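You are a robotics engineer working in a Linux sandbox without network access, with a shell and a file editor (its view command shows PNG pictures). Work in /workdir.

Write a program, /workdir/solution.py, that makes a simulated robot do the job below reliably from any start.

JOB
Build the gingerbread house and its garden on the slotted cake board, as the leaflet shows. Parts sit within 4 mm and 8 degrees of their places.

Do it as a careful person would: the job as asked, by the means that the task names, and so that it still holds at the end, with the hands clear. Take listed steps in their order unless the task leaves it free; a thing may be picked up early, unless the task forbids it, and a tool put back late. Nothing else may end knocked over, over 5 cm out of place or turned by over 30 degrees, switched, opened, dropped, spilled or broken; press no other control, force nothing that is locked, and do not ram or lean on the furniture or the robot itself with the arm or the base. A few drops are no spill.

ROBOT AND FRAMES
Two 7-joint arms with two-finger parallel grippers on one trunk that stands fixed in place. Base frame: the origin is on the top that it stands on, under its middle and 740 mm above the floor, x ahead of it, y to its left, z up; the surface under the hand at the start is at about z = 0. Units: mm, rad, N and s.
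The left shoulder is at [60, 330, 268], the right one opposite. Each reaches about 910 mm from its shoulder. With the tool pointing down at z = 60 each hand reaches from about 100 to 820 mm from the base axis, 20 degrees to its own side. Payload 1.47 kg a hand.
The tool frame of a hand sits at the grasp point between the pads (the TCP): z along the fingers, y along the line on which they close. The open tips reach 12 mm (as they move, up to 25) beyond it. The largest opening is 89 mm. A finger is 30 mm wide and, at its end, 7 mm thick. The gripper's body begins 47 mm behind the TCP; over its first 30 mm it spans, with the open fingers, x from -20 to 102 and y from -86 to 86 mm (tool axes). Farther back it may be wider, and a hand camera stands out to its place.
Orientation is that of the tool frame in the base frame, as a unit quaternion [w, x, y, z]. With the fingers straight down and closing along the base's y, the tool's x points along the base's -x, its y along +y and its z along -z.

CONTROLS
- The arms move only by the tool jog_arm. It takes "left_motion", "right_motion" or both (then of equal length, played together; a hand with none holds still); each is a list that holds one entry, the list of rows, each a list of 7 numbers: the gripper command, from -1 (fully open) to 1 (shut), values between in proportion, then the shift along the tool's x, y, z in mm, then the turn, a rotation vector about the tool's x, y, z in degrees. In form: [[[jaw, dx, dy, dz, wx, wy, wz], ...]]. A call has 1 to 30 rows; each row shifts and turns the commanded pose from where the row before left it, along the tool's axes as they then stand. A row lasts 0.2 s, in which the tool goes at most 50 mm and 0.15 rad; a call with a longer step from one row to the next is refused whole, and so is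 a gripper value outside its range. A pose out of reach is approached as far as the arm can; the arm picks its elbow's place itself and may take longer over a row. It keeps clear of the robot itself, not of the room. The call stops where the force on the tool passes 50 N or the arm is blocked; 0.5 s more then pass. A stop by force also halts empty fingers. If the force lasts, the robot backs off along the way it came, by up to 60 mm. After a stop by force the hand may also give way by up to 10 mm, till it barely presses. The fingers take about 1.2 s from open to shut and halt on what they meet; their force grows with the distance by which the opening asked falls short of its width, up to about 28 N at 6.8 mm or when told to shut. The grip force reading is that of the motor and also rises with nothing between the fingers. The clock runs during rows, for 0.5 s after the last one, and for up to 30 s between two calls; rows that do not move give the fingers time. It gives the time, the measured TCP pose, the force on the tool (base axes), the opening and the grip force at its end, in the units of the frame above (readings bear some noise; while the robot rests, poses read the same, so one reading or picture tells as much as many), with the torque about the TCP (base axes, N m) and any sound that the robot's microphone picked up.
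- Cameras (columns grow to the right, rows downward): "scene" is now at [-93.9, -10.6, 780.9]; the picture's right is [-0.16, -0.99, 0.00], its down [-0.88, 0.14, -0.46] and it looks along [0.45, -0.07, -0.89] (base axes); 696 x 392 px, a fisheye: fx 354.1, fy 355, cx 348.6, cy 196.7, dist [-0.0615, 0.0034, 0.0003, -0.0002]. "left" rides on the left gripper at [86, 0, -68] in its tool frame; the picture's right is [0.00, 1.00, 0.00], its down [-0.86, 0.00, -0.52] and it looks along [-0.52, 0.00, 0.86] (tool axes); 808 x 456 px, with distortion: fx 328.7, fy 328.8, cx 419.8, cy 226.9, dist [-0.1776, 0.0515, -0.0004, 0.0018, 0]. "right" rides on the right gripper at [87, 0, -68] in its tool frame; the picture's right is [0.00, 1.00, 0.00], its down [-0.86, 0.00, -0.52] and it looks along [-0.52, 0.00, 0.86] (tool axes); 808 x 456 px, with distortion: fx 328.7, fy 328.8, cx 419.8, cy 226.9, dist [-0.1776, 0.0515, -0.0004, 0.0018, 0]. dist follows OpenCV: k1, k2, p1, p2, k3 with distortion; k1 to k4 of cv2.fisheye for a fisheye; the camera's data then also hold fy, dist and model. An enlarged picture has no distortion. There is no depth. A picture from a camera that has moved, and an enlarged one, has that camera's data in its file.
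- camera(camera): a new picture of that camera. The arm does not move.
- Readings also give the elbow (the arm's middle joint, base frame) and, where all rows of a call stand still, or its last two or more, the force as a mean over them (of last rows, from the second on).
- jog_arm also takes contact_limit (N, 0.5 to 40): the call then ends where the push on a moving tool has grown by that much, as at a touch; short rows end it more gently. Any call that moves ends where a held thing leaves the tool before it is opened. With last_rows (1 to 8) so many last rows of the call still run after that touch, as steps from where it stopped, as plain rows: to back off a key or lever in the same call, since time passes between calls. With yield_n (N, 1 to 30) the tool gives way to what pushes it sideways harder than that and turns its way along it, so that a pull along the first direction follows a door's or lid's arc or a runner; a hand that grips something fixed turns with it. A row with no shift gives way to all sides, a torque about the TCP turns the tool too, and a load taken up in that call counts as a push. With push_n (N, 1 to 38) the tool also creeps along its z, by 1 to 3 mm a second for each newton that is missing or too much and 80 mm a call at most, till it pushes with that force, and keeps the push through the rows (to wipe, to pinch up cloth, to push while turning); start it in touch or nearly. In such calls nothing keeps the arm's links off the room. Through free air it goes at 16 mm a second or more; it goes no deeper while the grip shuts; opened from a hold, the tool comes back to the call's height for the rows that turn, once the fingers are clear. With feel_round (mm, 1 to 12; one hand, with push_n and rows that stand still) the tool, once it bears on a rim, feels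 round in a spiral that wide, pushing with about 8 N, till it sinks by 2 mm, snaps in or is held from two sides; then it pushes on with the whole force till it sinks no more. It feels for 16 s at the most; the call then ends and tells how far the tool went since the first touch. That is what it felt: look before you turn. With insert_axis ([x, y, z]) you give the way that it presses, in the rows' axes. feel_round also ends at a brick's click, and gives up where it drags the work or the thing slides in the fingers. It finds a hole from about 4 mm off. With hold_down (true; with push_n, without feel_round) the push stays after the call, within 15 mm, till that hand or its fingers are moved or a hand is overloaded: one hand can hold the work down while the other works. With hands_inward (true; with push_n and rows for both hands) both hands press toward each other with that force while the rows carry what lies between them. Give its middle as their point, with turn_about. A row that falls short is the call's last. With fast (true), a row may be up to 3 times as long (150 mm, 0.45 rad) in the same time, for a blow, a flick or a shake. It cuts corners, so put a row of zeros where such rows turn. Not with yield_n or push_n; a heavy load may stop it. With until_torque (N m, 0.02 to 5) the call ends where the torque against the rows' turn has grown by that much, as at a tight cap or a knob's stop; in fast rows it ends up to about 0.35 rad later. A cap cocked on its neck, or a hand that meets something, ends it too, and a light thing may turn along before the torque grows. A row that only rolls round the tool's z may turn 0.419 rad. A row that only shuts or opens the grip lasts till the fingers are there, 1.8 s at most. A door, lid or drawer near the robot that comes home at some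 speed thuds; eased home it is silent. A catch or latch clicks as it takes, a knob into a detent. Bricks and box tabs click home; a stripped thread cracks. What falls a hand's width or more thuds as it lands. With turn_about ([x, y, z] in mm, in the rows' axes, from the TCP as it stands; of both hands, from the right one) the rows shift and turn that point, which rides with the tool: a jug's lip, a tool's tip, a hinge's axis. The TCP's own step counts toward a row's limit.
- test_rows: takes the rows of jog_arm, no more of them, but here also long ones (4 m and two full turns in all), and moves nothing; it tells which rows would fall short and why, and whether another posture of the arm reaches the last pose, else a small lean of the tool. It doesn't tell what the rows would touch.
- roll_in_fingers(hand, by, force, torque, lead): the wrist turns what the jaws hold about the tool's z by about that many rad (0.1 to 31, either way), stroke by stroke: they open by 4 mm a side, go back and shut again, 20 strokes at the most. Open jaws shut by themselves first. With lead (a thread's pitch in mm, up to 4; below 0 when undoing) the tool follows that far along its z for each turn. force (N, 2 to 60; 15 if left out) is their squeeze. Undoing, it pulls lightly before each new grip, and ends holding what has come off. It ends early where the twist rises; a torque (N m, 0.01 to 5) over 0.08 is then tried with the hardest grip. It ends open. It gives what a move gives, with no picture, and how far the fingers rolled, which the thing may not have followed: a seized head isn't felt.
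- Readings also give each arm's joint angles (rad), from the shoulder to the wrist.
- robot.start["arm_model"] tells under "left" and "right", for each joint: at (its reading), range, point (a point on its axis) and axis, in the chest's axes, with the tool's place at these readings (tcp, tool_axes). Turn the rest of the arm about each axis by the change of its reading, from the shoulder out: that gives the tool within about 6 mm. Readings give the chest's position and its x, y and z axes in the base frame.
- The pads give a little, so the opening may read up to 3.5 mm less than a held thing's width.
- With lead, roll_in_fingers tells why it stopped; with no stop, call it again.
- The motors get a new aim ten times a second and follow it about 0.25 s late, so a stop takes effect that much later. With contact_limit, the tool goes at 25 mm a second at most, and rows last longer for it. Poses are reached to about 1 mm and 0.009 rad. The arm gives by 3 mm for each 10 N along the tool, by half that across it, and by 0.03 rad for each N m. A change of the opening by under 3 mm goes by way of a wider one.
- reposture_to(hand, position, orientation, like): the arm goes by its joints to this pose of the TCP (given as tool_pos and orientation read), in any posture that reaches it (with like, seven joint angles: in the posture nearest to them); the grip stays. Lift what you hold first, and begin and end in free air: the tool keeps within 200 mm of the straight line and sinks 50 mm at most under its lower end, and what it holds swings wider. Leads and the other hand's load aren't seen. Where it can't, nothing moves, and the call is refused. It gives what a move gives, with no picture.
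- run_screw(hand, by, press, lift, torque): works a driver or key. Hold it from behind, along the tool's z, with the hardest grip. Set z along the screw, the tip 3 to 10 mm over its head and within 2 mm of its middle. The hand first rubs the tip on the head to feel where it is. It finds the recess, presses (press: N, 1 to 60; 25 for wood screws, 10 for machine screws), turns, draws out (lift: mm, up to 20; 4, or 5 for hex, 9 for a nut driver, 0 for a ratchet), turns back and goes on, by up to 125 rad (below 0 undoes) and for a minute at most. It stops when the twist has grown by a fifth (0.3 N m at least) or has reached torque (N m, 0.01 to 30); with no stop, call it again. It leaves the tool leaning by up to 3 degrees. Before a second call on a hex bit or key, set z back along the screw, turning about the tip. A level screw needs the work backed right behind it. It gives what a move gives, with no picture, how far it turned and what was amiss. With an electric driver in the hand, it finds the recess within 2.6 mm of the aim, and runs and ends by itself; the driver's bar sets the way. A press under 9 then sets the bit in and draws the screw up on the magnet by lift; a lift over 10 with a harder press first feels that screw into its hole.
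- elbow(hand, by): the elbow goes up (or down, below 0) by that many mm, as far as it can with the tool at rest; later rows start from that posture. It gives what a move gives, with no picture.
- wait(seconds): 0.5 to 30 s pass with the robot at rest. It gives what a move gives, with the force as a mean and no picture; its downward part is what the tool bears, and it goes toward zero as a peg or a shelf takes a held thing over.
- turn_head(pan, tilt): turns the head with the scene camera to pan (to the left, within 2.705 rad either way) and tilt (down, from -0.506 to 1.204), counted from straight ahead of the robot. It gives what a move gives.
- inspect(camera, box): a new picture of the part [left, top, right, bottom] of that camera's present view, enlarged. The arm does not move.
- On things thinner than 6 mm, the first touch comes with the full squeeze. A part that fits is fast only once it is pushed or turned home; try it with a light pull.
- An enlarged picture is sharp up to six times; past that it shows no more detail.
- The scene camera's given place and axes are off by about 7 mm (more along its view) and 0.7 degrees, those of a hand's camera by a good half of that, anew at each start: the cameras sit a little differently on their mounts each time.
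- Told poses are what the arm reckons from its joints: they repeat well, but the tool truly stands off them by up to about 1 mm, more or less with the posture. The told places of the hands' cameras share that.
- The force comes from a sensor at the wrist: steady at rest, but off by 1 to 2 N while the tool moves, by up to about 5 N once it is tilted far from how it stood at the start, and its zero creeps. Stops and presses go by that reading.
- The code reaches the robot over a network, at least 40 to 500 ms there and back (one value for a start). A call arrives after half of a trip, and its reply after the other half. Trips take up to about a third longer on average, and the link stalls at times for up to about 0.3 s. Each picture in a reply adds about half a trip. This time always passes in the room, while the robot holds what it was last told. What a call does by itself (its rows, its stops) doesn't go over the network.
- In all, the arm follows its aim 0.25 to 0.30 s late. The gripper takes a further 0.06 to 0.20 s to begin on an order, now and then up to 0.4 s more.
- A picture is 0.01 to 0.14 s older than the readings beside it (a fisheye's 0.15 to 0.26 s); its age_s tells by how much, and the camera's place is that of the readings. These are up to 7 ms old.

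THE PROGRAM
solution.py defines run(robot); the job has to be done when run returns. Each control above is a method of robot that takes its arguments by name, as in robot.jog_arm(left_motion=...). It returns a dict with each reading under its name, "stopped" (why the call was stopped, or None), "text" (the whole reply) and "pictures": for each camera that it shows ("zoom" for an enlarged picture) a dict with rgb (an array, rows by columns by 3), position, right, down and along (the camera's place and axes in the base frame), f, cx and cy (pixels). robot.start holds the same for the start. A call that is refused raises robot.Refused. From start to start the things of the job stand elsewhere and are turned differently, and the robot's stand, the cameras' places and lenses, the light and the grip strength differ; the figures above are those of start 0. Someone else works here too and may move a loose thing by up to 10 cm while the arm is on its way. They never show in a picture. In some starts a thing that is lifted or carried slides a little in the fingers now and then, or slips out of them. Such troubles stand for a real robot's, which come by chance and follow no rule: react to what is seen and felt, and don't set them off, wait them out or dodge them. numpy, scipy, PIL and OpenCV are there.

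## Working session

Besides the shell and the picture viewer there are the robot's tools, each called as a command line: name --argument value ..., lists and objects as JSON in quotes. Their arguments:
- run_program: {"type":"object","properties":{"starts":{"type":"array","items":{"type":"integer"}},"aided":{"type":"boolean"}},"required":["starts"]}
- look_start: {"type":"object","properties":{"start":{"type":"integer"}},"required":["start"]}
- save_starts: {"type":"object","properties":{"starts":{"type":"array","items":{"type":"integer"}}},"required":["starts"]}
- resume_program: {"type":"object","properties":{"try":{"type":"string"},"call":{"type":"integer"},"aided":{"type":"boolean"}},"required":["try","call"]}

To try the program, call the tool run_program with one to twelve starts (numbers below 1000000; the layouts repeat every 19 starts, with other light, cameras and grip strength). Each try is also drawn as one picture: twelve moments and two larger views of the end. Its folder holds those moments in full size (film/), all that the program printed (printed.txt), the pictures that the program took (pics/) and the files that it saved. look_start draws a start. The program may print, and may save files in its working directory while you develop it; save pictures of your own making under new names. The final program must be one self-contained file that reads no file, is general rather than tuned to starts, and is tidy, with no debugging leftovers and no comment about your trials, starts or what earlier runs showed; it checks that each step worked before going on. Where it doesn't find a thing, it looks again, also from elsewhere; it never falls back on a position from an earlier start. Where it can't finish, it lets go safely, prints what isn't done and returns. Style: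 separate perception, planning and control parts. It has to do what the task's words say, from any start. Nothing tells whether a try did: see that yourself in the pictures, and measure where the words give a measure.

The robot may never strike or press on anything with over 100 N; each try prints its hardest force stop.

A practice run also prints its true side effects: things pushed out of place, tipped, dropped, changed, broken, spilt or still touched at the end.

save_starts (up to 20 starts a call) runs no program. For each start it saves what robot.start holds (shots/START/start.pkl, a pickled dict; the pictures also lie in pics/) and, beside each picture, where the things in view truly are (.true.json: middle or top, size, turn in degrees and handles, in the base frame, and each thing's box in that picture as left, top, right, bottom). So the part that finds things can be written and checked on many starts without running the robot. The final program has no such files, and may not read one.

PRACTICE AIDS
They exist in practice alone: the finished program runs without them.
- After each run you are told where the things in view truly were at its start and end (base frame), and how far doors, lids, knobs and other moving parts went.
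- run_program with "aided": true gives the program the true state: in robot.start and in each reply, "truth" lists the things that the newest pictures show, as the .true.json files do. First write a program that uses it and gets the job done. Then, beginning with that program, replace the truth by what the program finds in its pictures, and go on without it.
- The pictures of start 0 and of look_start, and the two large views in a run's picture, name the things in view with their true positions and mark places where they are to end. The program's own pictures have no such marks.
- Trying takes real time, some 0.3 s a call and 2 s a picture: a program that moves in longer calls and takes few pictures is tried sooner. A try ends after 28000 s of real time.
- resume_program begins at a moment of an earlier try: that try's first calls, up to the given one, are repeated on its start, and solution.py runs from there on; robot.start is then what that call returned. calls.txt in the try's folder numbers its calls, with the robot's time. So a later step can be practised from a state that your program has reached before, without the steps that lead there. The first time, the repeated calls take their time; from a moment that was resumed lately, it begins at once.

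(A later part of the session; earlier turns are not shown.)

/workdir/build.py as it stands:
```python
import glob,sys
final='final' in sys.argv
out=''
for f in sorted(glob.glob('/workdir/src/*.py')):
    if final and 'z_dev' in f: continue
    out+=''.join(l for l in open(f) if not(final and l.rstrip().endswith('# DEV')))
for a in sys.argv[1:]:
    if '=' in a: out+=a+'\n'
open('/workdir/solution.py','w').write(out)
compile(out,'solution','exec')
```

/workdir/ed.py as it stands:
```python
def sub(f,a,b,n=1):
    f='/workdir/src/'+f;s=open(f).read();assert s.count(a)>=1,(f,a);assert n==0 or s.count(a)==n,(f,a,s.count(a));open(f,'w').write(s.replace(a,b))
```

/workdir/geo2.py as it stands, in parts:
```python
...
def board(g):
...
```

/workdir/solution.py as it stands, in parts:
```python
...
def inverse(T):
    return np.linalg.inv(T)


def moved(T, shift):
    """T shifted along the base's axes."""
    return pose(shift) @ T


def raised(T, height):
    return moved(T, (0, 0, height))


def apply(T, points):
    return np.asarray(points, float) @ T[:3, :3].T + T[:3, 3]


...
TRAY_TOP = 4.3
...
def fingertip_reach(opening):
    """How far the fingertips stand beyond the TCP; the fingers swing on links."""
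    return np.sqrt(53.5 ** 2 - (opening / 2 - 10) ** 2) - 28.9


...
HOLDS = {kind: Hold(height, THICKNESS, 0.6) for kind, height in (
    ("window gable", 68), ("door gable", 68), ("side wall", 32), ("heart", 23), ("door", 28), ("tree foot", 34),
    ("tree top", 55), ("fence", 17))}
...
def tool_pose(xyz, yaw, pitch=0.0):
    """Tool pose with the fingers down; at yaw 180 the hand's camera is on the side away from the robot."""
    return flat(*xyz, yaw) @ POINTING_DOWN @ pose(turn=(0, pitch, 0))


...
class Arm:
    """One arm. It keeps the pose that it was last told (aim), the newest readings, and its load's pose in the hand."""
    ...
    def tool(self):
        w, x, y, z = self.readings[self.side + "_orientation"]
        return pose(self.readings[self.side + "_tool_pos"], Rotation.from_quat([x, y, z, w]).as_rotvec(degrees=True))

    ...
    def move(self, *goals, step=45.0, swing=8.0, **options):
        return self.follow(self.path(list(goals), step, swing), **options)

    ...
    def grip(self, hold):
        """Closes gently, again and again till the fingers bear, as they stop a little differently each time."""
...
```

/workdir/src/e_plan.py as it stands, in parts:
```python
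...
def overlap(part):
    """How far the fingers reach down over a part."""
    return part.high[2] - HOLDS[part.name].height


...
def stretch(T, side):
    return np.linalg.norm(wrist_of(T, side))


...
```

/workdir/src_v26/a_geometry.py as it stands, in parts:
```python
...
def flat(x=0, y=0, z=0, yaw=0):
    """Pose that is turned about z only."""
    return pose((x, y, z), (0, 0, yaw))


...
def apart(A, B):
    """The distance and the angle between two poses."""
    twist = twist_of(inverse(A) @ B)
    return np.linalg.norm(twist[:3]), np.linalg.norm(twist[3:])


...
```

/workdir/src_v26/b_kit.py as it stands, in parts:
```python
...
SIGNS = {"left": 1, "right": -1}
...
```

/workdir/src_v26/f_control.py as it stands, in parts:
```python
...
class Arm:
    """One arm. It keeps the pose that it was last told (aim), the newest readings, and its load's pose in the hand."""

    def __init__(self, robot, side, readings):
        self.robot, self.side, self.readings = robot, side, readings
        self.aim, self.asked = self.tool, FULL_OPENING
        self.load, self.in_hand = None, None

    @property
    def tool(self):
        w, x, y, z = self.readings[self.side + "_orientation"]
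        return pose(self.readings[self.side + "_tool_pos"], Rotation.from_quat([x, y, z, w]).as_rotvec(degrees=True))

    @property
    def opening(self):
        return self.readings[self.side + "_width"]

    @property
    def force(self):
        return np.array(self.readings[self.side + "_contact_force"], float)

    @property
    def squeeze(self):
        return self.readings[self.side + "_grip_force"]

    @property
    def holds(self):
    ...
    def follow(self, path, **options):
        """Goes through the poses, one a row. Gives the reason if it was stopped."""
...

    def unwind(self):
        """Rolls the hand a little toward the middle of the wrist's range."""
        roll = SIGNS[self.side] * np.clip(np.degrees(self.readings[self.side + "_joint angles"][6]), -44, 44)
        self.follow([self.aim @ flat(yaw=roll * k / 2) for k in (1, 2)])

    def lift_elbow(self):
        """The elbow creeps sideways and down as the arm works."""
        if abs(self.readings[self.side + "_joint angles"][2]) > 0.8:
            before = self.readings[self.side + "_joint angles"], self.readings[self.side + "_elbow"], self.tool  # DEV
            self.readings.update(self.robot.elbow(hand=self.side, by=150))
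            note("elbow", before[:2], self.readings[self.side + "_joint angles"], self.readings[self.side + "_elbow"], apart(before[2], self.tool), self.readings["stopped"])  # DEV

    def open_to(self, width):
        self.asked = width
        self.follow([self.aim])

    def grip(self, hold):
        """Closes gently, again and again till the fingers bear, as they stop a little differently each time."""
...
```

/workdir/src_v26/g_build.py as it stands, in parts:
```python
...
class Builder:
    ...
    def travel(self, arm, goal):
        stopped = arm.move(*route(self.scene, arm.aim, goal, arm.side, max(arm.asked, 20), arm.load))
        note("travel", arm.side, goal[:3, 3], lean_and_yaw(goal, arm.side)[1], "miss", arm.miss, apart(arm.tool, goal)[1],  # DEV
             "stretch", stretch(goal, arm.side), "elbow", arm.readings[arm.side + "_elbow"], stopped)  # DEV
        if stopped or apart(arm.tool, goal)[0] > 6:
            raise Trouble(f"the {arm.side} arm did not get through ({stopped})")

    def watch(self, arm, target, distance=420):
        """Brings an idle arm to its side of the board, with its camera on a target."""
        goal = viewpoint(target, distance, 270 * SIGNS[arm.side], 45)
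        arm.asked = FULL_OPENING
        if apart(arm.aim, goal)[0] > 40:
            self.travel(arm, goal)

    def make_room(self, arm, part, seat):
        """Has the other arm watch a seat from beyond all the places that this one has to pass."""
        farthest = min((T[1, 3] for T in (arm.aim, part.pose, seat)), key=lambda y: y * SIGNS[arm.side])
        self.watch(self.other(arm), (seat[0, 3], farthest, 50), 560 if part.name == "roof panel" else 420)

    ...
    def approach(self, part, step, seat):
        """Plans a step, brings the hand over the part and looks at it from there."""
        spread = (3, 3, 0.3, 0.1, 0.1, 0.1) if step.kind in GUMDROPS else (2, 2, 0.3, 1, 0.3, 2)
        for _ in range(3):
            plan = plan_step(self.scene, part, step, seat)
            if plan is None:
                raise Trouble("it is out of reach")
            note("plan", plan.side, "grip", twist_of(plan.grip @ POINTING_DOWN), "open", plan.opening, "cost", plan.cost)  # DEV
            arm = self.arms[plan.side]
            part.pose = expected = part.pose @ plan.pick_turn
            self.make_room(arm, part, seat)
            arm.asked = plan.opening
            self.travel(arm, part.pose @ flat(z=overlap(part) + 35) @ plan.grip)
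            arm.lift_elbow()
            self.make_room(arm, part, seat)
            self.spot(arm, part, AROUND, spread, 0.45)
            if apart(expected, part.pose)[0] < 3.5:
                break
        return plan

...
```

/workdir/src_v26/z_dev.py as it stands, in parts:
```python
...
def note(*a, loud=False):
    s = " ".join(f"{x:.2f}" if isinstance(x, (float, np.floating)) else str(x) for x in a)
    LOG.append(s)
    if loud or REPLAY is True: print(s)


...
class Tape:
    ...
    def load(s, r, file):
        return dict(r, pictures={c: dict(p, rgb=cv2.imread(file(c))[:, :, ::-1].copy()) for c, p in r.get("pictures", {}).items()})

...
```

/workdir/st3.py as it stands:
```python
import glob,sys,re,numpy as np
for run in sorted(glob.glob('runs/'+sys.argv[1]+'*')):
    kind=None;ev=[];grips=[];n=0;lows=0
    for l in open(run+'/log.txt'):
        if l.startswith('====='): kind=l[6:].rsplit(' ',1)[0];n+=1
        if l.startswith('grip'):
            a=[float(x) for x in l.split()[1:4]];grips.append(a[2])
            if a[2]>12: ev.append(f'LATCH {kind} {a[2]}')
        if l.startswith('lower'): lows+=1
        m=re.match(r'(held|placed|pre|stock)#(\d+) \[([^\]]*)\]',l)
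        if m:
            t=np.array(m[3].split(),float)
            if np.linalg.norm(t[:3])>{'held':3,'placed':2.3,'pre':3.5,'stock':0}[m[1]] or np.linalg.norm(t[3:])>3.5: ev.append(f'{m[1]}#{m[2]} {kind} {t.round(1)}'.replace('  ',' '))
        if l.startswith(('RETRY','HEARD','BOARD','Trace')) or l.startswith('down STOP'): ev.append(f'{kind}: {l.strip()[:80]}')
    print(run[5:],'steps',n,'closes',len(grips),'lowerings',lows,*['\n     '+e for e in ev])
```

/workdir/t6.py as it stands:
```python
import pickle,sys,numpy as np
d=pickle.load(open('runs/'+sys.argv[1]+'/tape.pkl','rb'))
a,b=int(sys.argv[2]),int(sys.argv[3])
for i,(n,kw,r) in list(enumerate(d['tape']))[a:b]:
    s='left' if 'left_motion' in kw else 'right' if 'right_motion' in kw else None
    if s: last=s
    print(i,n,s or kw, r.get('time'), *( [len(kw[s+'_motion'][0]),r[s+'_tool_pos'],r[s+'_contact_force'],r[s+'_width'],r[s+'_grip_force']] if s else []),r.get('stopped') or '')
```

```bash
cd /workdir && cat > e2.py <<'EOF'
from ed import sub
s=open('src/f_control.py').read()
a=s.index('    def unwind(self):');b=s.index('    def open_to(')
s=s[:a]+'''    def unwind(self):
        """Rolls the hand a little toward the middle of the wrist's range."""
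        roll = SIGNS[self.side] * np.clip(np.degrees(self.joints[6]), -44, 44)
        self.follow([self.aim @ flat(yaw=roll * k / 2) for k in (1, 2)])

    def straighten(self):
        """Brings the elbow back over the line from the shoulder to the wrist. The hand needs free air around it."""
        like = np.clip(self.joints * (1, 0, 0, 1, 0, 1, 1) + (self.joints[2], 0, 0, 0, 0, 0, 0), -3, 3)
        before = self.joints, self.tool, self.readings["time"]  # DEV
        with contextlib.suppress(self.robot.Refused):
            self.readings.update(self.robot.reposture_to(
                hand=self.side, position=self.readings[self.side + "_tool_pos"],
                orientation=self.readings[self.side + "_orientation"], like=like.tolist()))
        note("straighten", self.side, before[0], self.joints, apart(before[1], self.tool), self.readings["time"] - before[2], self.readings["stopped"])  # DEV
        self.aim = self.tool

'''+s[b:]
s=s.replace('''    @property
    def opening(self):''','''    @property
    def joints(self):
        return np.array(self.readings[self.side + "_joint angles"], float)

    @property
    def wound(self):
        """As the arm works, two of its shoulder joints wind up against each other and the elbow sinks."""
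        return abs(self.joints[2]) > 0.7

    @property
    def opening(self):''')
open('src/f_control.py','w').write(s)
sub('g_build.py','''            self.make_room(arm, part, seat)
            arm.asked = plan.opening
            self.travel(arm, part.pose @ flat(z=overlap(part) + 35) @ plan.grip)
            arm.lift_elbow()
''','''            self.make_room(arm, part, seat)
            if arm.wound:
                self.watch(arm, self.scene.board.middle)
                arm.straighten()
            arm.asked = plan.opening
            self.travel(arm, part.pose @ flat(z=overlap(part) + 35) @ plan.grip)
''')
sub('g_build.py','''"stretch", stretch(goal, arm.side), "elbow", arm.readings[arm.side + "_elbow"], stopped)''','''"stretch", stretch(goal, arm.side), "elbow", arm.readings[arm.side + "_elbow"], arm.joints[:3], stopped)''')
EOF
python3 e2.py; awk -v pat="roof" '/^=====/{on=($0~pat)} on' runs/026_start203/log.txt | grep -v "^fits\|^elbow\|guess" | cut -c1-200 | head -60
```

```text
===== roof panel 243.10
plan right grip [ 4.27  0.   35.98  0.   10.    0.  ] open 38 cost 2.38
travel left [444.23 341.48 400.77] 270.00 miss [ 1.37 -0.78  0.03] 0.41 stretch 488.59 elbow [33.0, 332.9, 564.0] None
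travel right [ 572.52 -220.21   86.78] -180.69 miss [-0.12  0.71 -0.28] 0.34 stretch 410.46 elbow [182.0, -269.8, 533.0] None
pre#31 [ 0.41  0.25 -0.29 -0.06  0.05 -0.05] agree [(0.96, 185)] truth-est [0.6 0.5 0.5] yaw -0.3 tilt 0
down None [ 0.23  0.09 -0.09] [-0.3  0.2 -0.9]
pre#32 [ 0.61 -0.16 -0.44  0.01  0.   -0.01] agree [(0.92, 175)] truth-est [1.2 0.4 0.9] yaw -0.3 tilt 0
grip 17.20 19.50 3.40 [ 0.   0.2 -0.9]
travel right [441.32  69.12 149.55] -178.82 miss [0. 0. 0.] 12.43 stretch 596.51 elbow [144.1, -192.1, 518.1] stopped in row 10 (right hand): the held thing left the tool; the commanded pose is now th
RETRY the right arm did not get through (stopped in row 10 (right hand): the held thing left the tool; the commanded pose is now the measured one)
travel right [ 542.67 -209.2   328.05] -180.00 miss [-0.47  0.4  -1.15] 0.52 stretch 439.72 elbow [71.1, -370.2, 562.9] None
travel left [542.67 230.8  328.05] 180.00 miss [1.33 1.1  0.35] 0.49 stretch 435.13 elbow [52.0, 328.9, 566.0] None
settle [517.44 295.88] -0.47 0.73 from [517.47 296.2 ]
settle [ 505.57 -274.75] -1.41 0.59 from [ 505.12 -275.4 ]
candidate [ 537.25 -124.46   12.  ] 0 1.18
candidate [ 525.25 -124.46   12.  ] 0 1.10
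candidate [ 534.25 -133.46    0.  ] 12 0.85
stock#34 [ -43.55    6.91 -170.08   -2.1   -61.87 -167.57] agree [(0.97, 225), (0.94, 247)] truth-est [ 0.6 -0.8 -0.1] yaw -0.2 tilt 13
plan right grip [ 4.27  0.   35.98  0.   10.    0.  ] open 38 cost 2.42
travel left [444.23 341.48 400.77] 270.00 miss [-0.63  1.02  0.13] 0.52 stretch 488.59 elbow [32.1, 330.8, 564.2] None
travel right [ 521.75 -145.21  100.13] -181.79 miss [ 0.55  0.11 -0.03] 0.24 stretch 364.28 elbow [141.0, -266.1, 547.0] None
pre#35 [ 0.27  0.05 -0.18  0.26  0.17 -0.17] agree [(0.96, 185)] truth-est [ 0.9 -0.9  0.1] yaw -0.0 tilt 13
down None [-0.16  0.92 -0.26] [ 0.3 -0.4 -1. ]
pre#36 [-0.24  0.35  0.25  0.01  0.01 -0.  ] agree [(0.94, 175)] truth-est [ 0.7 -0.5 -0.1] yaw -0.0 tilt 13
grip 17.20 19.20 4.40 [ 0.5 -0.3 -1.1]
travel right [440.38  68.62 148.91] -178.82 miss [0. 0. 0.] 19.09 stretch 595.52 elbow [113.9, -189.1, 524.0] stopped in row 11 (right hand): the held thing left the tool; the commanded pose is now th
RETRY the right arm did not get through (stopped in row 11 (right hand): the held thing left the tool; the commanded pose is now the measured one)
travel right [ 472.67 -289.2   328.05] -180.00 miss [-1.07 -1.6   0.05] 0.51 stretch 375.64 elbow [27.8, -507.0, 505.2] None
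travel left [472.67 310.8  328.05] 180.00 miss [0.03 0.9  0.25] 0.41 stretch 374.24 elbow [-27.9, 348.0, 552.0] None
settle [516.66 295.79] -0.44 0.71 from [517.44 295.88]
settle [ 506.1  -274.48] -1.02 0.55 from [ 505.57 -274.75]
candidate [ 495.47 -147.41    0.  ] 0 1.95
candidate [ 492.47 -141.41    0.  ] 162 1.77
candidate [ 483.47 -147.41    0.  ] 0 1.74
stock#38 [ -20.08   68.73 -183.73   -2.8    50.47  169.83] agree [(0.86, 210), (0.84, 247)] truth-est [  0.9   2.6 -13.2] yaw -0.2 tilt 168
plan right grip [ 4.27  0.   35.98  0.   10.    0.  ] open 38 cost 2.44
travel left [444.23 341.48 400.77] 270.00 miss [-0.43  0.52  0.03] 0.64 stretch 488.59 elbow [33.1, 330.0, 563.9] None
travel right [ 485.57 -161.51   95.64] -185.03 miss [ 0.33 -0.59  0.16] 0.55 stretch 333.00 elbow [162.1, -408.9, 536.1] None
pre#39 [-0.05  0.14  0.04  0.3   0.14 -0.14] agree [(0.8, 187)] truth-est [  0.8   2.7 -13.2] yaw -0.0 tilt 168
down None [ 0.41 -0.53 -0.02] [-0.2  0.2 -0.5]
pre#40 [-0.24  0.13  0.37  0.    0.04  0.01] agree [(0.77, 177)] truth-est [  0.6   3.  -13.5] yaw -0.0 tilt 168
grip 17.20 17.20 0.10 [ 0.  -0.3 -0.6]
grip 17.20 17.20 0.00 [ 0.2 -0.3 -0.8]
grip 17.20 17.20 0.00 [ 0.1  0.2 -0.3]
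grip 17.20 17.20 0.10 [-0.2 -0.2 -0.4]
grip 17.20 17.20 0.10 [ 0.  -0.2 -0.3]
grip 17.20 17.20 0.00 [ 0.4  0.2 -0.1]
grip 17.20 17.20 0.00 [ 0.   0.  -0.4]
grip 17.20 17.20 0.00 [ 0.  -0.2 -0.3]
grip 17.20 17.20 0.10 [-0.3  0.  -0.5]
grip 17.20 17.20 0.00 [-0.2 -0.1 -0.7]
grip 17.20 17.20 0.00 [-0.5  0.1 -0.5]
grip 17.20 17.20 0.00 [-0.1  0.  -0.2]
grip 17.20 17.20 0.00 [-0.2  0.1 -0.6]
grip 17.20 17.20 0.20 [ 0.1 -0.2 -0.7]
RETRY the fingers closed on nothing
travel right [ 572.67 -159.2   328.05] -180.00 miss [-0.47 -0.4   0.75] 0.52 stretch 476.08 elbow [81.0, -260.0, 557.1] None
travel left [572.67 180.8  328.05] 180.00 miss [ 0.83  0.4  -0.05] 0.57 stretch 469.82 elbow [93.1, 316.0, 564.1] None
settle [517.54 295.46] -0.53 0.70 from [516.66 295.79]
settle [ 506.18 -275.23] -1.55 0.66 from [ 506.1  -274.48]
```

```bash
cd /workdir && python3 st3.py 026 | cut -c1-150; python3 - <<'EOF'
import pickle
d=pickle.load(open('/workdir/runs/026_start203/tape.pkl','rb'))
for i,(n,kw,r) in enumerate(d['tape']):
    if r.get('stopped') and 'left the tool' in r['stopped']:
        print(i, r['text'][:900]); 
        for row in kw['right_motion'][0]: print([round(x,1) for x in row])
EOF
```

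```text
026_start108 steps 19 closes 34 lowerings 20 
     held#38 roof panel [-0.2 1. -5.1 -0.9 0. -0.8] 
     red gumdrop: RETRY it slipped out
026_start112 steps 19 closes 30 lowerings 19 
     red gumdrop: RETRY it is not where it was
026_start201 steps 19 closes 21 lowerings 19 
     LATCH fence 19.1 
     green gumdrop: RETRY it is not where it was
026_start202 steps 19 closes 28 lowerings 20 
     pre#61 tree top [ 1.4 -3.4 0.  0.  0.1 1. ] 
     pre#72 fence [ 1. -3.6 -0. -0.2 -0.  0.3] 
     held#95 purple gumdrop [-2.9 -0.3 -0.4 0.  6. -0. ]
026_start203 steps 7 closes 56 lowerings 6 
     roof panel: RETRY the right arm did not get through (stopped in row 10 (right hand): the hel 
     stock#34 roof panel [ -43.6  6.9 -170.1  -2.1 -61.9 -167.6] 
     roof panel: RETRY the right arm did not get through (stopped in row 11 (right hand): the hel 
     stock#38 roof panel [ -20.1  68.7 -183.7  -2.8  50.5 169.8] 
     roof panel: RETRY the fingers closed on nothing 
     stock#42 roof panel [ 0.1 0.2 -0.4 -0.1 -0.2 0.1] 
     roof panel: RETRY the fingers closed on nothing 
     stock#46 roof panel [ 0. -0.2 -0.3 -0.8 -0.2 0.2]
026_start204 steps 19 closes 27 lowerings 20 
     placed#36 roof panel [ 2.4 0.6 0.4 0.2 -0.2 -0.1] 
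     held#95 purple gumdrop [-1.  0.3 0.4 -0.  3.7 -0. ] 
     placed#96 purple gumdrop [ 0. -0.3 1.1 -3.4 1.4 -0. ]
026_start205 steps 14 closes 21 lowerings 13 
     held#28 door [ 3.8 -0.5 0.4 -0.1 -2.2 0.1] 
     fence: RETRY the left arm did not get through (None) 
     stock#69 fence [ 0.9 0.6 -6.8 6.5 -0.7 -1.1] 
     fence: RETRY it did not come along 
     stock#73 fence [ 0.2 -0.3 -8.2 0.9 2.7 -0.3] 
     pre#74 fence [-4.7 -1.3 -0. -0.8 0.  0.4] 
     pre#75 fence [ 9.7 0.7 0.  1.5 0. -0.6] 
     fence: RETRY it is not where it was 
     stock#76 fence [ 2.5 0.5 -2.9 -3.5 -0.9 1.5] 
     fence: down STOPPED [ 2.88  0.46 10.1 ] [ 0.6 -0.5  0.9] 
     fence: RETRY the fingers met something 
     stock#79 fence [-1.3 0.3 1.1 2.  1.4 -0.4] 
     pre#80 fence [-3.2 -1.8 -0.  0.1 -0. -0.3] 
     pre#81 fence [ 8.8 0.2 0.  1.1 0. -0.3]
026_start206 steps 16 closes 18 lowerings 16 
     LATCH side wall 16.0 
     held#20 side wall [-3.2 0. -1.5 0.  3.5 0.2] 
     held#35 roof panel [-0.6 -1.2 3.6 -0.2 2.9 1. ] 
     red gumdrop: RETRY the left arm did not get through (stopped in row 21 (left hand): the arm w 
     red gumdrop: RETRY the left arm did not get through (stopped in row 11 (left hand): the arm w 
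     red gumdrop: RETRY the left arm did not get through (stopped in row 10 (left hand): the arm w 
     red gumdrop: RETRY the left arm did not get through (stopped in row 11 (left hand): the arm w
026_start207 steps 19 closes 23 lowerings 20 
     LATCH tree foot 22.0
026_start208 steps 19 closes 27 lowerings 22 
     roof panel: BOARD SLID [ 0.5  -2.17  0.    0.    0.    0.06] 
     roof panel: BOARD SLID [-0.55  2.31  0.    0.    0.   -0.03] 
     red gumdrop: RETRY it is not where it was 
     held#98 purple gumdrop [-2.1 -0.2 2.8 0.  3.3 -0. ]
184 time: 261.9
left_tool_pos: [445.5, 341.2, 400.8]
left_orientation: [0.086, 0.699, 0.704, -0.086]
left_contact_force: [-0.1, 0.0, -0.2]
left_moment: [-0.02, -0.01, -0.01]
left_width: 88.5
left_grip_force: 0.0
left_joint angles: [-0.073, -0.269, -0.091, 1.834, 0.216, 1.611, 1.422]
left_elbow: [32.0, 333.1, 564.1]
right_tool_pos: [484.9, -23.5, 199.5]
right_orientation: [0.239, 0.968, 0.002, 0.078]
right_contact_force: [-0.4, -0.6, -1.6]
right_moment: [-0.03, -0.1, 0.05]
right_width: 17.5
right_grip_force: 0.1
right_joint angles: [1.152, 0.407, -0.405, 1.66, -0.307, 1.344, 0.86]
right_elbow: [144.1, -192.1, 518.1]
right joints allow a turn about the tool's z of: [2.967, -4.014]
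chest position: [-0.0, 0.2, 268.0]
chest axes: [[1.0, 0.0003, 0.0], [-0.0003, 1.0, 0.0], [0.0, 0.0, 1.0]]
head pan, tilt: [0.12, 0.997]
stopped in row 10 (right hand): the held thing left the tool; the commanded pose
[0.6, 4.6, -0.0, -25.8, -0.0, -0.0, -0.0]
[0.6, -11.5, -33.4, -24.2, -4.6, -0.0, -0.6]
[0.6, -11.2, -31.5, -26.8, -4.6, -0.1, -0.6]
[0.6, -10.9, -29.3, -29.2, -4.6, -0.1, -0.6]
[0.6, -9.5, -23.9, -26.5, -4.0, -0.1, -0.5]
[0.6, -9.3, -22.1, -28.1, -4.0, -0.1, -0.5]
[0.6, -9.1, -20.1, -29.5, -4.0, -0.1, -0.5]
[0.6, -4.9, -10.9, -7.0, -1.7, -0.0, -0.2]
[0.6, -4.9, -10.7, -7.2, -1.7, -0.0, -0.2]
[0.6, -4.9, -10.5, -7.5, -1.7, -0.0, -0.2]
[0.6, -4.9, -10.3, -7.8, -1.7, -0.0, -0.2]
[0.6, -5.7, -13.3, -3.3, -1.7, -0.0, -0.2]
[0.6, -9.2, -23.0, -1.0, -2.6, -0.1, -0.3]
[0.6, -9.1, -23.0, -2.1, -2.6, -0.1, -0.3]
[0.6, -2.4, -11.4, 13.4, -0.0, 0.0, 0.0]
206 time: 291.6
left_tool_pos: [443.9, 342.4, 400.7]
left_orientation: [0.084, 0.7, 0.704, -0.086]
left_contact_force: [-0.2, 0.1, -0.2]
left_moment: [-0.02, -0.02, 0.0]
left_width: 88.5
left_grip_force: 0.0
left_joint angles: [-0.093, -0.271, -0.077, 1.836, 0.218, 1.616, 1.417]
left_elbow: [32.1, 330.8, 564.2]
right_tool_pos: [465.7, -1.5, 194.6]
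right_orientation: [0.182, 0.979, 0.008, 0.086]
right_contact_force: [-1.2, 0.8, -1.1]
right_moment: [-0.09, -0.14, 0.04]
right_width: 17.2
right_grip_force: 0.1
right_joint angles: [1.424, 0.384, -0.684, 1.763, -0.157, 1.21, 0.812]
right_elbow: [113.9, -189.1, 524.0]
right joints allow a turn about the tool's z of: [2.967, -4.014]
chest position: [-0.0, 0.1, 268.0]
chest axes: [[1.0, 0.0001, 0.0], [-0.0001, 1.0, -0.0001], [0.0, 0.0001, 1.0]]
head pan, tilt: [0.12, 0.997]
stopped in row 11 (right hand): the held thing left the tool; the commanded p
[0.6, 4.4, -5.1, -22.3, -0.0, -0.0, -0.0]
[0.6, 4.4, -5.1, -22.3, 0.0, 0.0, -0.0]
[0.6, -2.1, -16.7, -16.8, -3.3, -0.1, -0.5]
[0.6, -7.6, -28.3, -16.3, -6.5, -0.1, -1.0]
[0.6, -7.1, -26.4, -19.4, -6.5, -0.1, -1.0]
[0.6, -6.7, -24.1, -22.2, -6.5, -0.2, -1.0]
[0.6, -4.6, -12.2, -5.1, -3.3, -0.1, -0.5]
[0.6, -4.5, -11.9, -5.7, -3.3, -0.1, -0.5]
[0.6, -4.4, -11.7, -6.1, -3.3, -0.1, -0.5]
[0.6, -4.4, -11.4, -6.6, -3.3, -0.1, -0.5]
[0.6, -4.6, -11.8, -5.6, -3.3, -0.1, -0.5]
[0.6, -10.6, -27.6, -3.4, -6.5, -0.2, -1.0]
[0.6, -11.1, -30.8, -1.2, -6.5, -0.3, -1.0]
[0.6, -2.4, -11.4, 13.4, -0.0, 0.0, 0.0]
```

```bash
cd /workdir && cat > x1.py <<'EOF'

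def run(robot):
    d = pickle.load(open('/workdir/runs/026_start203/tape.pkl','rb'))['tape']
    rows = d[184][1]['right_motion'][0]
    rd = dict(robot.start)
    arm = Arm(robot, 'right', rd)
    def look():
        r = robot.camera(camera='right')
        x = min([t for t in r['truth'] if 'roof' in t['name']], key=lambda t: np.linalg.norm(np.array(t['centre']) - arm.tool[:3, 3]))
        print(rd['time'], arm.tool[:3, 3], arm.opening, arm.squeeze, 'rel', apply(inverse(arm.tool), x['centre']), x['tilt'], x['yaw'], (rd.get('stopped') or '')[:60])
    look()
    for k in range(0, 14, 2):
        rd.update(robot.jog_arm(right_motion=[rows[k:k + 2]]))
        look()
EOF
python3 build.py && cat x1.py >> solution.py; sed -n 182,187p runs/026_start203/calls.txt | cut -c1-120
```

```text
182 258.1 s wait
183 259.4 s jog_arm
184 261.9 s jog_arm
185 262.1 s camera
186 262.3 s camera
187 262.6 s camera
```

resume_program --try "026_start203" --call 183 --aided true

```text
start 203: the program ran to its end; ended at 269 s after 15 calls; force stops 0; side effects: none; picture: runs/027_start203/film.png
truly, at the start (base frame, mm): slotted cake board middle [493.0, 10.0, 12.0], turned 87.0 degrees; gingerbread door gable middle [430.0, -274.0, 56.0], turned 89.0 degrees; gingerbread window gable middle [385.0, -274.0, 56.0], turned 89.0 degrees; gingerbread side wall middle [474.0, -331.0, 34.0], turned 89.0 degrees; gingerbread roof panel middle [575.0, -332.0, 15.0], turned 89.0 degrees; gingerbread tree foot middle [443.0, 246.0, 35.0], turned 90.0 degrees; gingerbread tree top middle [398.0, 246.0, 43.0], turned 90.0 degrees; gingerbread fence middle [488.0, 241.0, 23.0], turned 90.0 degrees; gingerbread side wall middle [476.0, -219.0, 34.0], turned 89.0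 degrees; gingerbread roof panel middle [577.0, -220.0, 15.0], turned 89.0 degrees; gingerbread tree foot middle [443.0, 346.0, 35.0], turned 90.0 degrees; gingerbread tree top middle [398.0, 346.0, 43.0], turned 90.0 degrees; gingerbread fence middle [488.0, 349.0, 23.0], turned 90.0 degrees; gingerbread door middle [533.0, 245.0, 28.0], turned 90.0 degrees; gingerbread heart middle [533.0, 345.0, 27.0], turned 90.0 degrees; peppermint stick middle [581.0, 295.0, 17.0], turned 0.0 degrees
truly, at the end (base frame, mm): slotted cake board middle [493.0, 10.0, 12.0], turned 87.0 degrees; gingerbread door gable middle [490.0, 11.0, 64.0], turned 88.0 degrees; gingerbread window gable middle [397.0, 15.0, 64.0], turned 88.0 degrees; gingerbread side wall middle [445.0, 64.0, 42.0], turned -2.0 degrees; gingerbread roof panel middle [575.0, -332.0, 15.0], turned 89.0 degrees; gingerbread tree foot middle [442.0, 246.0, 35.0], turned 90.0 degrees; gingerbread tree top middle [397.0, 246.0, 43.0], turned 90.0 degrees; gingerbread fence middle [487.0, 241.0, 23.0], turned 90.0 degrees; gingerbread side wall middle [442.0, -39.0, 42.0], turned -2.0 degrees; gingerbread roof panel middle [528.0, -125.0, 31.0], turned 89.0 degrees; gingerbread tree foot middle [443.0, 346.0, 35.0], turned 90.0 degrees; gingerbread tree top middle [398.0, 346.0, 43.0], turned 90.0 degrees; gingerbread fence middle [488.0, 349.0, 23.0], turned 90.0 degrees; gingerbread door middle [521.0, 34.0, 36.0], turned -157.0 degrees; gingerbread heart middle [533.0, -62.0, 35.0], turned -92.0 degrees; peppermint stick middle [581.0, 295.0, 17.0], turned -1.0 degrees
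259.4 [ 572.  -220.4   51.6] 19.5 4.0 rel [ 0.71 -0.42 25.09] 0 89.0 
260.9 [ 557.4 -186.9  100.2] 19.5 3.3 rel [ 0.11  0.14 25.7 ] 4 89.0 
262.4 [ 526.7 -120.2  143.9] 17.5 0.0 rel [-17.61 -22.58 109.32] 13 89.0 
263.5 [ 526.2 -118.7  143.8] 17.5 0.1 rel [-17.1  -20.7  109.75] 13 89.0 stopped in row 1 (right hand): the held thing left the tool;
264.8 [507.2 -81.3 167.9] 17.5 0.1 rel [ -2.78  -5.38 145.08] 13 89.0 
266.2 [495.4 -56.3 172.2] 17.5 0.1 rel [  7.06   7.09 160.06] 13 89.0 
267.5 [484.3 -31.5 171.5] 17.5 0.2 rel [ 17.11  19.89 172.35] 13 89.0 
268.9 [467.3   9.7 149.3] 17.5 0.0 rel [ 35.77  50.07 178.99] 13 89.0
```

```bash
cd /workdir && cat > x1.py <<'EOF'

def run(robot):
    d = pickle.load(open('/workdir/runs/026_start203/tape.pkl','rb'))['tape']
    rows = d[184][1]['right_motion'][0]
    rd = dict(robot.start)
    arm = Arm(robot, 'right', rd)
    def look():
        r = robot.camera(camera='right')
        x = min([t for t in r['truth'] if 'roof' in t['name']], key=lambda t: np.linalg.norm(np.array(t['centre']) - arm.tool[:3, 3]))
        print(rd['time'], arm.tool[:3, 3], arm.opening, arm.squeeze, 'rel', apply(inverse(arm.tool), x['centre']), x['tilt'], x['yaw'], (rd.get('stopped') or '')[:60])
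    look()
    rd.update(robot.jog_arm(right_motion=[rows[:2]]))
    look()
    for row in rows[2:6]:
        for k in range(3):
            rd.update(robot.jog_arm(right_motion=[[[row[0]] + [x / 3 for x in row[1:]]]]))
            look()
EOF
python3 build.py && cat x1.py >> solution.py
```

```text
(no output)
```

resume_program --try "026_start203" --call 183 --aided true

```text
start 203: the program ran to its end; ended at 275 s after 27 calls; force stops 0; side effects: none; picture: runs/028_start203/film.png
truly, at the start (base frame, mm): slotted cake board middle [493.0, 10.0, 12.0], turned 87.0 degrees; gingerbread door gable middle [430.0, -274.0, 56.0], turned 89.0 degrees; gingerbread window gable middle [385.0, -274.0, 56.0], turned 89.0 degrees; gingerbread side wall middle [474.0, -331.0, 34.0], turned 89.0 degrees; gingerbread roof panel middle [575.0, -332.0, 15.0], turned 89.0 degrees; gingerbread tree foot middle [443.0, 246.0, 35.0], turned 90.0 degrees; gingerbread tree top middle [398.0, 246.0, 43.0], turned 90.0 degrees; gingerbread fence middle [488.0, 241.0, 23.0], turned 90.0 degrees; gingerbread side wall middle [476.0, -219.0, 34.0], turned 89.0 degrees; gingerbread roof panel middle [577.0, -220.0, 15.0], turned 89.0 degrees; gingerbread tree foot middle [443.0, 346.0, 35.0], turned 90.0 degrees; gingerbread tree top middle [398.0, 346.0, 43.0], turned 90.0 degrees; gingerbread fence middle [488.0, 349.0, 23.0], turned 90.0 degrees; gingerbread door middle [533.0, 245.0, 28.0], turned 90.0 degrees; gingerbread heart middle [533.0, 345.0, 27.0], turned 90.0 degrees; peppermint stick middle [581.0, 295.0, 17.0], turned 0.0 degrees
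truly, at the end (base frame, mm): slotted cake board middle [493.0, 10.0, 12.0], turned 87.0 degrees; gingerbread door gable middle [490.0, 11.0, 64.0], turned 88.0 degrees; gingerbread window gable middle [397.0, 15.0, 64.0], turned 88.0 degrees; gingerbread side wall middle [445.0, 64.0, 42.0], turned -2.0 degrees; gingerbread roof panel middle [575.0, -332.0, 15.0], turned 89.0 degrees; gingerbread tree foot middle [442.0, 246.0, 35.0], turned 90.0 degrees; gingerbread tree top middle [397.0, 246.0, 43.0], turned 90.0 degrees; gingerbread fence middle [487.0, 241.0, 23.0], turned 90.0 degrees; gingerbread side wall middle [442.0, -39.0, 42.0], turned -2.0 degrees; gingerbread roof panel middle [547.0, -163.0, 28.0], turned 88.0 degrees; gingerbread tree foot middle [443.0, 346.0, 35.0], turned 90.0 degrees; gingerbread tree top middle [398.0, 346.0, 43.0], turned 90.0 degrees; gingerbread fence middle [488.0, 349.0, 23.0], turned 90.0 degrees; gingerbread door middle [521.0, 34.0, 36.0], turned -157.0 degrees; gingerbread heart middle [533.0, -62.0, 35.0], turned -92.0 degrees; peppermint stick middle [581.0, 295.0, 17.0], turned -1.0 degrees
259.4 [ 572.  -220.4   51.6] 19.5 4.0 rel [ 0.71 -0.42 25.09] 0 89.0 
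260.9 [ 556.9 -186.2  100.2] 19.5 3.5 rel [ 0.6  -0.32 25.76] 5 89.0 
262.0 [ 552.7 -176.5  107.4] 19.5 4.0 rel [ 0.   -1.19 24.79] 6 89.0 
263.2 [ 547.2 -164.7  114.1] 19.5 3.0 rel [ 0.36 -1.03 25.63] 7 89.0 
264.3 [ 542.3 -152.9  120.9] 17.5 0.2 rel [-11.55  -4.65  92.73] 13 88.0 
265.4 [ 542.1 -151.9  120.4] 17.5 0.0 rel [-11.09  -3.59  92.46] 13 88.0 stopped in row 1 (right hand): the held thing left the tool;
266.5 [ 537.7 -142.   128.4] 17.5 0.1 rel [ -8.87   1.97 102.59] 13 88.0 
267.6 [ 532.5 -130.6  134.9] 17.5 0.1 rel [ -4.51   8.97 112.19] 13 88.0 
268.8 [ 527.8 -121.1  141.4] 17.5 0.1 rel [ -1.41  14.32 121.56] 13 88.0 
269.9 [ 522.8 -111.   146.8] 17.5 0.1 rel [  1.97  18.65 130.58] 13 88.0 
271.1 [ 518.9 -101.   152.9] 17.5 0.1 rel [  5.2   24.45 140.03] 13 88.0 
272.2 [514.5 -91.4 159.1] 17.5 0.1 rel [  7.81  27.33 150.21] 13 88.0 
273.4 [510.4 -82.  165.1] 17.5 0.1 rel [ 10.46  30.8  160.12] 13 88.0 
274.5 [506.  -71.3 171.5] 17.5 0.1 rel [ 14.01  36.12 170.83] 13 88.0
```

```bash
cd /workdir && cat > x1.py <<'EOF'

def run(robot):
    d = pickle.load(open('/workdir/runs/026_start203/tape.pkl','rb'))['tape']
    rows = d[184][1]['right_motion'][0]
    rd = dict(robot.start)
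    arm = Arm(robot, 'right', rd)
    def look():
        r = robot.camera(camera='right')
        x = min([t for t in r['truth'] if 'roof' in t['name']], key=lambda t: np.linalg.norm(np.array(t['centre']) - arm.tool[:3, 3]))
        print(rd['time'], arm.tool[:3, 3], arm.opening, arm.squeeze, 'rel', apply(inverse(arm.tool), x['centre']), x['tilt'], x['yaw'], (rd.get('stopped') or '')[:60])
    look()
    jaw = 1 - 2 * 13.9 / 88.9
    rd.update(robot.jog_arm(right_motion=[[[jaw] + [0] * 6] * 3]))
    look()
    rows = [[jaw] + r[1:] for r in rows]
    rd.update(robot.jog_arm(right_motion=[rows[:2]]))
    look()
    for row in rows[2:6]:
        for k in range(2):
            rd.update(robot.jog_arm(right_motion=[[[row[0]] + [x / 2 for x in row[1:]]]]))
            look()
EOF
python3 build.py && cat x1.py >> solution.py
```

```text
(no output)
```

resume_program --try "026_start203" --call 183 --aided true

```text
start 203: the program ran to its end; ended at 273 s after 21 calls; force stops 0; side effects: none; picture: runs/029_start203/film.png
truly, at the start (base frame, mm): slotted cake board middle [493.0, 10.0, 12.0], turned 87.0 degrees; gingerbread door gable middle [430.0, -274.0, 56.0], turned 89.0 degrees; gingerbread window gable middle [385.0, -274.0, 56.0], turned 89.0 degrees; gingerbread side wall middle [474.0, -331.0, 34.0], turned 89.0 degrees; gingerbread roof panel middle [575.0, -332.0, 15.0], turned 89.0 degrees; gingerbread tree foot middle [443.0, 246.0, 35.0], turned 90.0 degrees; gingerbread tree top middle [398.0, 246.0, 43.0], turned 90.0 degrees; gingerbread fence middle [488.0, 241.0, 23.0], turned 90.0 degrees; gingerbread side wall middle [476.0, -219.0, 34.0], turned 89.0 degrees; gingerbread roof panel middle [577.0, -220.0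, 15.0], turned 89.0 degrees; gingerbread tree foot middle [443.0, 346.0, 35.0], turned 90.0 degrees; gingerbread tree top middle [398.0, 346.0, 43.0], turned 90.0 degrees; gingerbread fence middle [488.0, 349.0, 23.0], turned 90.0 degrees; gingerbread door middle [533.0, 245.0, 28.0], turned 90.0 degrees; gingerbread heart middle [533.0, 345.0, 27.0], turned 90.0 degrees; peppermint stick middle [581.0, 295.0, 17.0], turned 0.0 degrees
truly, at the end (base frame, mm): slotted cake board middle [493.0, 10.0, 12.0], turned 87.0 degrees; gingerbread door gable middle [490.0, 11.0, 64.0], turned 88.0 degrees; gingerbread window gable middle [397.0, 15.0, 64.0], turned 88.0 degrees; gingerbread side wall middle [445.0, 64.0, 42.0], turned -2.0 degrees; gingerbread roof panel middle [575.0, -332.0, 15.0], turned 89.0 degrees; gingerbread tree foot middle [442.0, 246.0, 35.0], turned 90.0 degrees; gingerbread tree top middle [397.0, 246.0, 43.0], turned 90.0 degrees; gingerbread fence middle [487.0, 241.0, 23.0], turned 90.0 degrees; gingerbread side wall middle [442.0, -39.0, 42.0], turned -2.0 degrees; gingerbread roof panel middle [547.0, -164.0, 28.0], turned 88.0 degrees; gingerbread tree foot middle [443.0, 346.0, 35.0], turned 90.0 degrees; gingerbread tree top middle [398.0, 346.0, 43.0], turned 90.0 degrees; gingerbread fence middle [488.0, 349.0, 23.0], turned 90.0 degrees; gingerbread door middle [521.0, 34.0, 36.0], turned -157.0 degrees; gingerbread heart middle [533.0, -62.0, 35.0], turned -92.0 degrees; peppermint stick middle [581.0, 295.0, 17.0], turned -1.0 degrees
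259.4 [ 572.  -220.4   51.6] 19.5 4.0 rel [ 0.71 -0.42 25.09] 0 89.0 
261.1 [ 572.2 -220.3   51.3] 18.8 11.8 rel [ 0.44 -0.32 25.75] 0 89.0 
262.6 [ 556.8 -186.8  100.5] 18.8 12.2 rel [-0.29 -0.82 25.86] 5 89.0 
263.9 [ 549.3 -170.8  110.9] 18.8 11.6 rel [ 0.3  -0.85 25.42] 7 89.0 
266.1 [ 542.2 -153.3  120.9] 13.5 0.2 rel [-11.09  -4.07  92.89] 13 88.0 stopped in row 1 (right hand): the held thing left the tool;
267.3 [ 533.9 -137.3  131.9] 13.5 0.0 rel [ -5.39   5.74 107.79] 13 88.0 
268.5 [ 526.5 -120.4  142.6] 13.5 0.0 rel [  0.58  14.7  123.44] 13 88.0 
269.6 [ 520.3 -105.7  150.7] 13.5 0.1 rel [  4.53  21.98 136.61] 13 88.0 
270.7 [514.2 -90.2 159.3] 13.5 0.1 rel [  8.88  29.36 151.07] 13 88.0 
271.9 [507.6 -75.4 169. ] 13.5 0.0 rel [ 14.    34.98 166.92] 13 88.0 
273.0 [500.  -60.5 177. ] 13.5 0.0 rel [ 18.73  38.85 182.38] 13 88.0
```

```bash
cd /workdir && cat > x1.py <<'EOF'

def run(robot):
    rd = dict(robot.start)
    arm = Arm(robot, 'right', rd)
    arm.asked = 17.2
    def look():
        r = robot.camera(camera='right')
        x = min([t for t in r['truth'] if 'roof' in t['name']], key=lambda t: np.linalg.norm(np.array(t['centre']) - arm.tool[:3, 3]))
        print(rd['time'], arm.tool[:3, 3], arm.opening, arm.squeeze, 'rel', apply(inverse(arm.tool), x['centre']), x['tilt'], x['yaw'], arm.force, (rd.get('stopped') or '')[:60])
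        return x
    x = look()
    arm.move(raised(arm.aim, -12), step=4)
    arm.open_to(36)
    x = look()
    P = flat(576.5, -220.4, TRAY_TOP, -1)
    T = P @ tool_pose((0, 0, 7.6), 180) @ flat(z=-fingertip_reach(20))
    arm.move(raised(T, 6), step=4)
    print(arm.move(T, step=2, contact_limit=3), arm.tool[:3, 3] - T[:3, 3])
    look()
    arm.grip(HOLDS['roof panel'])
    look()
    arm.move(raised(arm.aim, 12), step=4)
    look()
    for k in range(10):
        arm.move(moved(arm.aim, (-5, 10, 14)))
        look()
EOF
python3 build.py && cat x1.py >> solution.py
```

```text
(no output)
```

resume_program --try "026_start203" --call 183 --aided true

```text
start 203: the program ran to its end; ended at 281 s after 32 calls; force stops 0; side effects: house roof is still touched; picture: runs/030_start203/film.png
truly, at the start (base frame, mm): slotted cake board middle [493.0, 10.0, 12.0], turned 87.0 degrees; gingerbread door gable middle [430.0, -274.0, 56.0], turned 89.0 degrees; gingerbread window gable middle [385.0, -274.0, 56.0], turned 89.0 degrees; gingerbread side wall middle [474.0, -331.0, 34.0], turned 89.0 degrees; gingerbread roof panel middle [575.0, -332.0, 15.0], turned 89.0 degrees; gingerbread tree foot middle [443.0, 246.0, 35.0], turned 90.0 degrees; gingerbread tree top middle [398.0, 246.0, 43.0], turned 90.0 degrees; gingerbread fence middle [488.0, 241.0, 23.0], turned 90.0 degrees; gingerbread side wall middle [476.0, -219.0, 34.0], turned 89.0 degrees; gingerbread roof panel middle [577.0, -220.0, 15.0], turned 89.0 degrees; gingerbread tree foot middle [443.0, 346.0, 35.0], turned 90.0 degrees; gingerbread tree top middle [398.0, 346.0, 43.0], turned 90.0 degrees; gingerbread fence middle [488.0, 349.0, 23.0], turned 90.0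 degrees; gingerbread door middle [533.0, 245.0, 28.0], turned 90.0 degrees; gingerbread heart middle [533.0, 345.0, 27.0], turned 90.0 degrees; peppermint stick middle [581.0, 295.0, 17.0], turned 0.0 degrees
truly, at the end (base frame, mm): slotted cake board middle [493.0, 10.0, 12.0], turned 87.0 degrees; gingerbread door gable middle [490.0, 11.0, 64.0], turned 88.0 degrees; gingerbread window gable middle [397.0, 15.0, 64.0], turned 88.0 degrees; gingerbread side wall middle [445.0, 64.0, 42.0], turned -2.0 degrees; gingerbread roof panel middle [575.0, -332.0, 15.0], turned 89.0 degrees; gingerbread tree foot middle [442.0, 246.0, 35.0], turned 90.0 degrees; gingerbread tree top middle [397.0, 246.0, 43.0], turned 90.0 degrees; gingerbread fence middle [487.0, 241.0, 23.0], turned 90.0 degrees; gingerbread side wall middle [442.0, -39.0, 42.0], turned -2.0 degrees; gingerbread roof panel middle [527.0, -120.0, 167.0], turned 89.0 degrees; gingerbread tree foot middle [443.0, 346.0, 35.0], turned 90.0 degrees; gingerbread tree top middle [398.0, 346.0, 43.0], turned 90.0 degrees; gingerbread fence middle [488.0, 349.0, 23.0], turned 90.0 degrees; gingerbread door middle [521.0, 34.0, 36.0], turned -157.0 degrees; gingerbread heart middle [533.0, -62.0, 35.0], turned -92.0 degrees; peppermint stick middle [581.0, 295.0, 17.0], turned -1.0 degrees
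259.4 [ 572.  -220.4   51.6] 19.5 4.0 rel [ 0.71 -0.42 25.09] 0 89.0 [-0.1  0.1 -1. ] 
262.2 [ 572.2 -220.3   39.7] 36.0 0.1 rel [ 0.54 -0.32 25.16] 0 89.0 [ 0.1 -0.2 -0.5] 
None [-0.2  0.1 -0.2]
264.9 [ 576.3 -220.3   36.3] 36.0 0.0 rel [ 0.69 -0.31 21.3 ] 0 89.0 [ 0.3 -0.2 -0.7] 
267.6 [ 576.2 -220.2   36.4] 19.2 4.5 rel [ 0.8  -0.22 21.4 ] 0 89.0 [ 0.2 -0.1 -0.3] 
269.1 [ 576.4 -220.3   48.7] 19.2 4.3 rel [ 0.59 -0.31 21.7 ] 0 89.0 [-0.1 -0.2 -1.6] 
270.2 [ 571.2 -211.3   62.3] 19.2 4.6 rel [ 0.79 -0.36 22.3 ] 0 89.0 [-0.1 -0.3 -1.5] 
271.4 [ 566.6 -201.    76.3] 19.2 4.5 rel [ 0.33 -1.01 22.3 ] 0 89.0 [-0.2 -0.1 -1.5] 
272.5 [ 561.5 -191.4   90.6] 19.2 4.6 rel [ 0.45 -0.41 21.6 ] 0 89.0 [ 0.1  0.  -1.4] 
273.6 [ 556.1 -180.9  104.4] 19.2 4.0 rel [ 0.84 -0.92 22.4 ] 0 89.0 [ 0.1  0.3 -1.5] 
274.8 [ 551.1 -170.7  118.7] 19.2 4.6 rel [ 0.84 -0.72 21.7 ] 0 89.0 [-0.2 -0.6 -1.4] 
275.9 [ 546.7 -160.6  132.2] 19.2 4.6 rel [ 0.24 -0.61 22.2 ] 0 89.0 [-0.2  0.2 -1.6] 
277.1 [ 541.5 -150.2  146.2] 19.2 4.5 rel [ 0.45 -0.21 21.2 ] 0 89.0 [ 0.  -0.2 -1.6] 
278.2 [ 536.4 -140.5  160.3] 19.2 4.7 rel [ 0.55 -0.51 22.3 ] 0 89.0 [-0.1 -0.3 -1.6] 
279.4 [ 531.7 -130.2  174.3] 19.2 3.9 rel [ 0.25 -0.21 22.3 ] 0 89.0 [ 0.  -0.2 -1.2] 
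280.5 [ 526.8 -121.   188.4] 19.2 4.5 rel [ 1.14 -1.02 21.4 ] 0 89.0 [-0.1  0.  -1.5]
```

```bash
cd /workdir && python3 t6.py 026_start203 172 186 | cut -c1-170; cat > x1.py <<'EOF'

def run(robot):
    rd = dict(robot.start)
    arm = Arm(robot, 'right', rd)
    arm.asked = 38
    def look():
        r = robot.camera(camera='right')
        x = min([t for t in r['truth'] if 'roof' in t['name']], key=lambda t: np.linalg.norm(np.array(t['centre']) - arm.tool[:3, 3]))
        print(rd['time'], arm.tool[:3, 3], arm.opening, arm.squeeze, 'rel', apply(inverse(arm.tool), x['centre']), x['tilt'], x['yaw'], arm.force, (rd.get('stopped') or '')[:60])
        return x
    P = flat(576.5, -220.4, TRAY_TOP, -1)
    T = P @ tool_pose((0, 0, 7.6), 180) @ flat(z=-fingertip_reach(20))
    arm.move(raised(T, 6), step=4)
    print(arm.move(T, step=2, contact_limit=3), arm.tool[:3, 3] - T[:3, 3])
    arm.grip(HOLDS['roof panel'])
    look()
    arm.move(raised(arm.aim, 12), step=4)
    for k in range(9):
        arm.move(moved(arm.aim, (-5, 12, 14)))
        look()
EOF
python3 build.py && cat x1.py >> solution.py
```

```text
172 camera {'camera': 'left'} None 
173 inspect {'camera': 'scene', 'box': [300, 128, 424, 198]} None 
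174 inspect {'camera': 'right', 'box': [292, 148, 552, 294]} None 
175 jog_arm left 248.9 11 [445.6, 340.7, 400.8] [-0.3, 0.4, 0.0] 88.5 0.1 
176 jog_arm right 252.2 12 [572.4, -219.5, 86.5] [-0.4, -0.3, -0.9] 37.5 0.1 
177 camera {'camera': 'right'} None 
178 jog_arm right 253.6 1 [572.4, -220.6, 59.4] [-0.2, -0.3, -0.6] 37.5 0.0 
179 jog_arm right 255.3 4 [572.3, -220.4, 39.9] [-0.3, 0.2, -0.9] 37.5 0.0 
180 camera {'camera': 'right'} None 
181 jog_arm right 256.9 1 [572.0, -220.4, 39.6] [0.0, 0.2, -0.9] 19.5 3.4 
182 wait {'seconds': 0.5} 258.1 
183 jog_arm right 259.4 3 [572.1, -220.2, 51.7] [-0.1, 0.1, -1.0] 19.5 3.6 
184 jog_arm right 261.9 15 [484.9, -23.5, 199.5] [-0.4, -0.6, -1.6] 17.5 0.1 stopped in row 10 (right hand): the held thing left the tool; the commanded pose is now the m
185 camera {'camera': 'left'} None 
```

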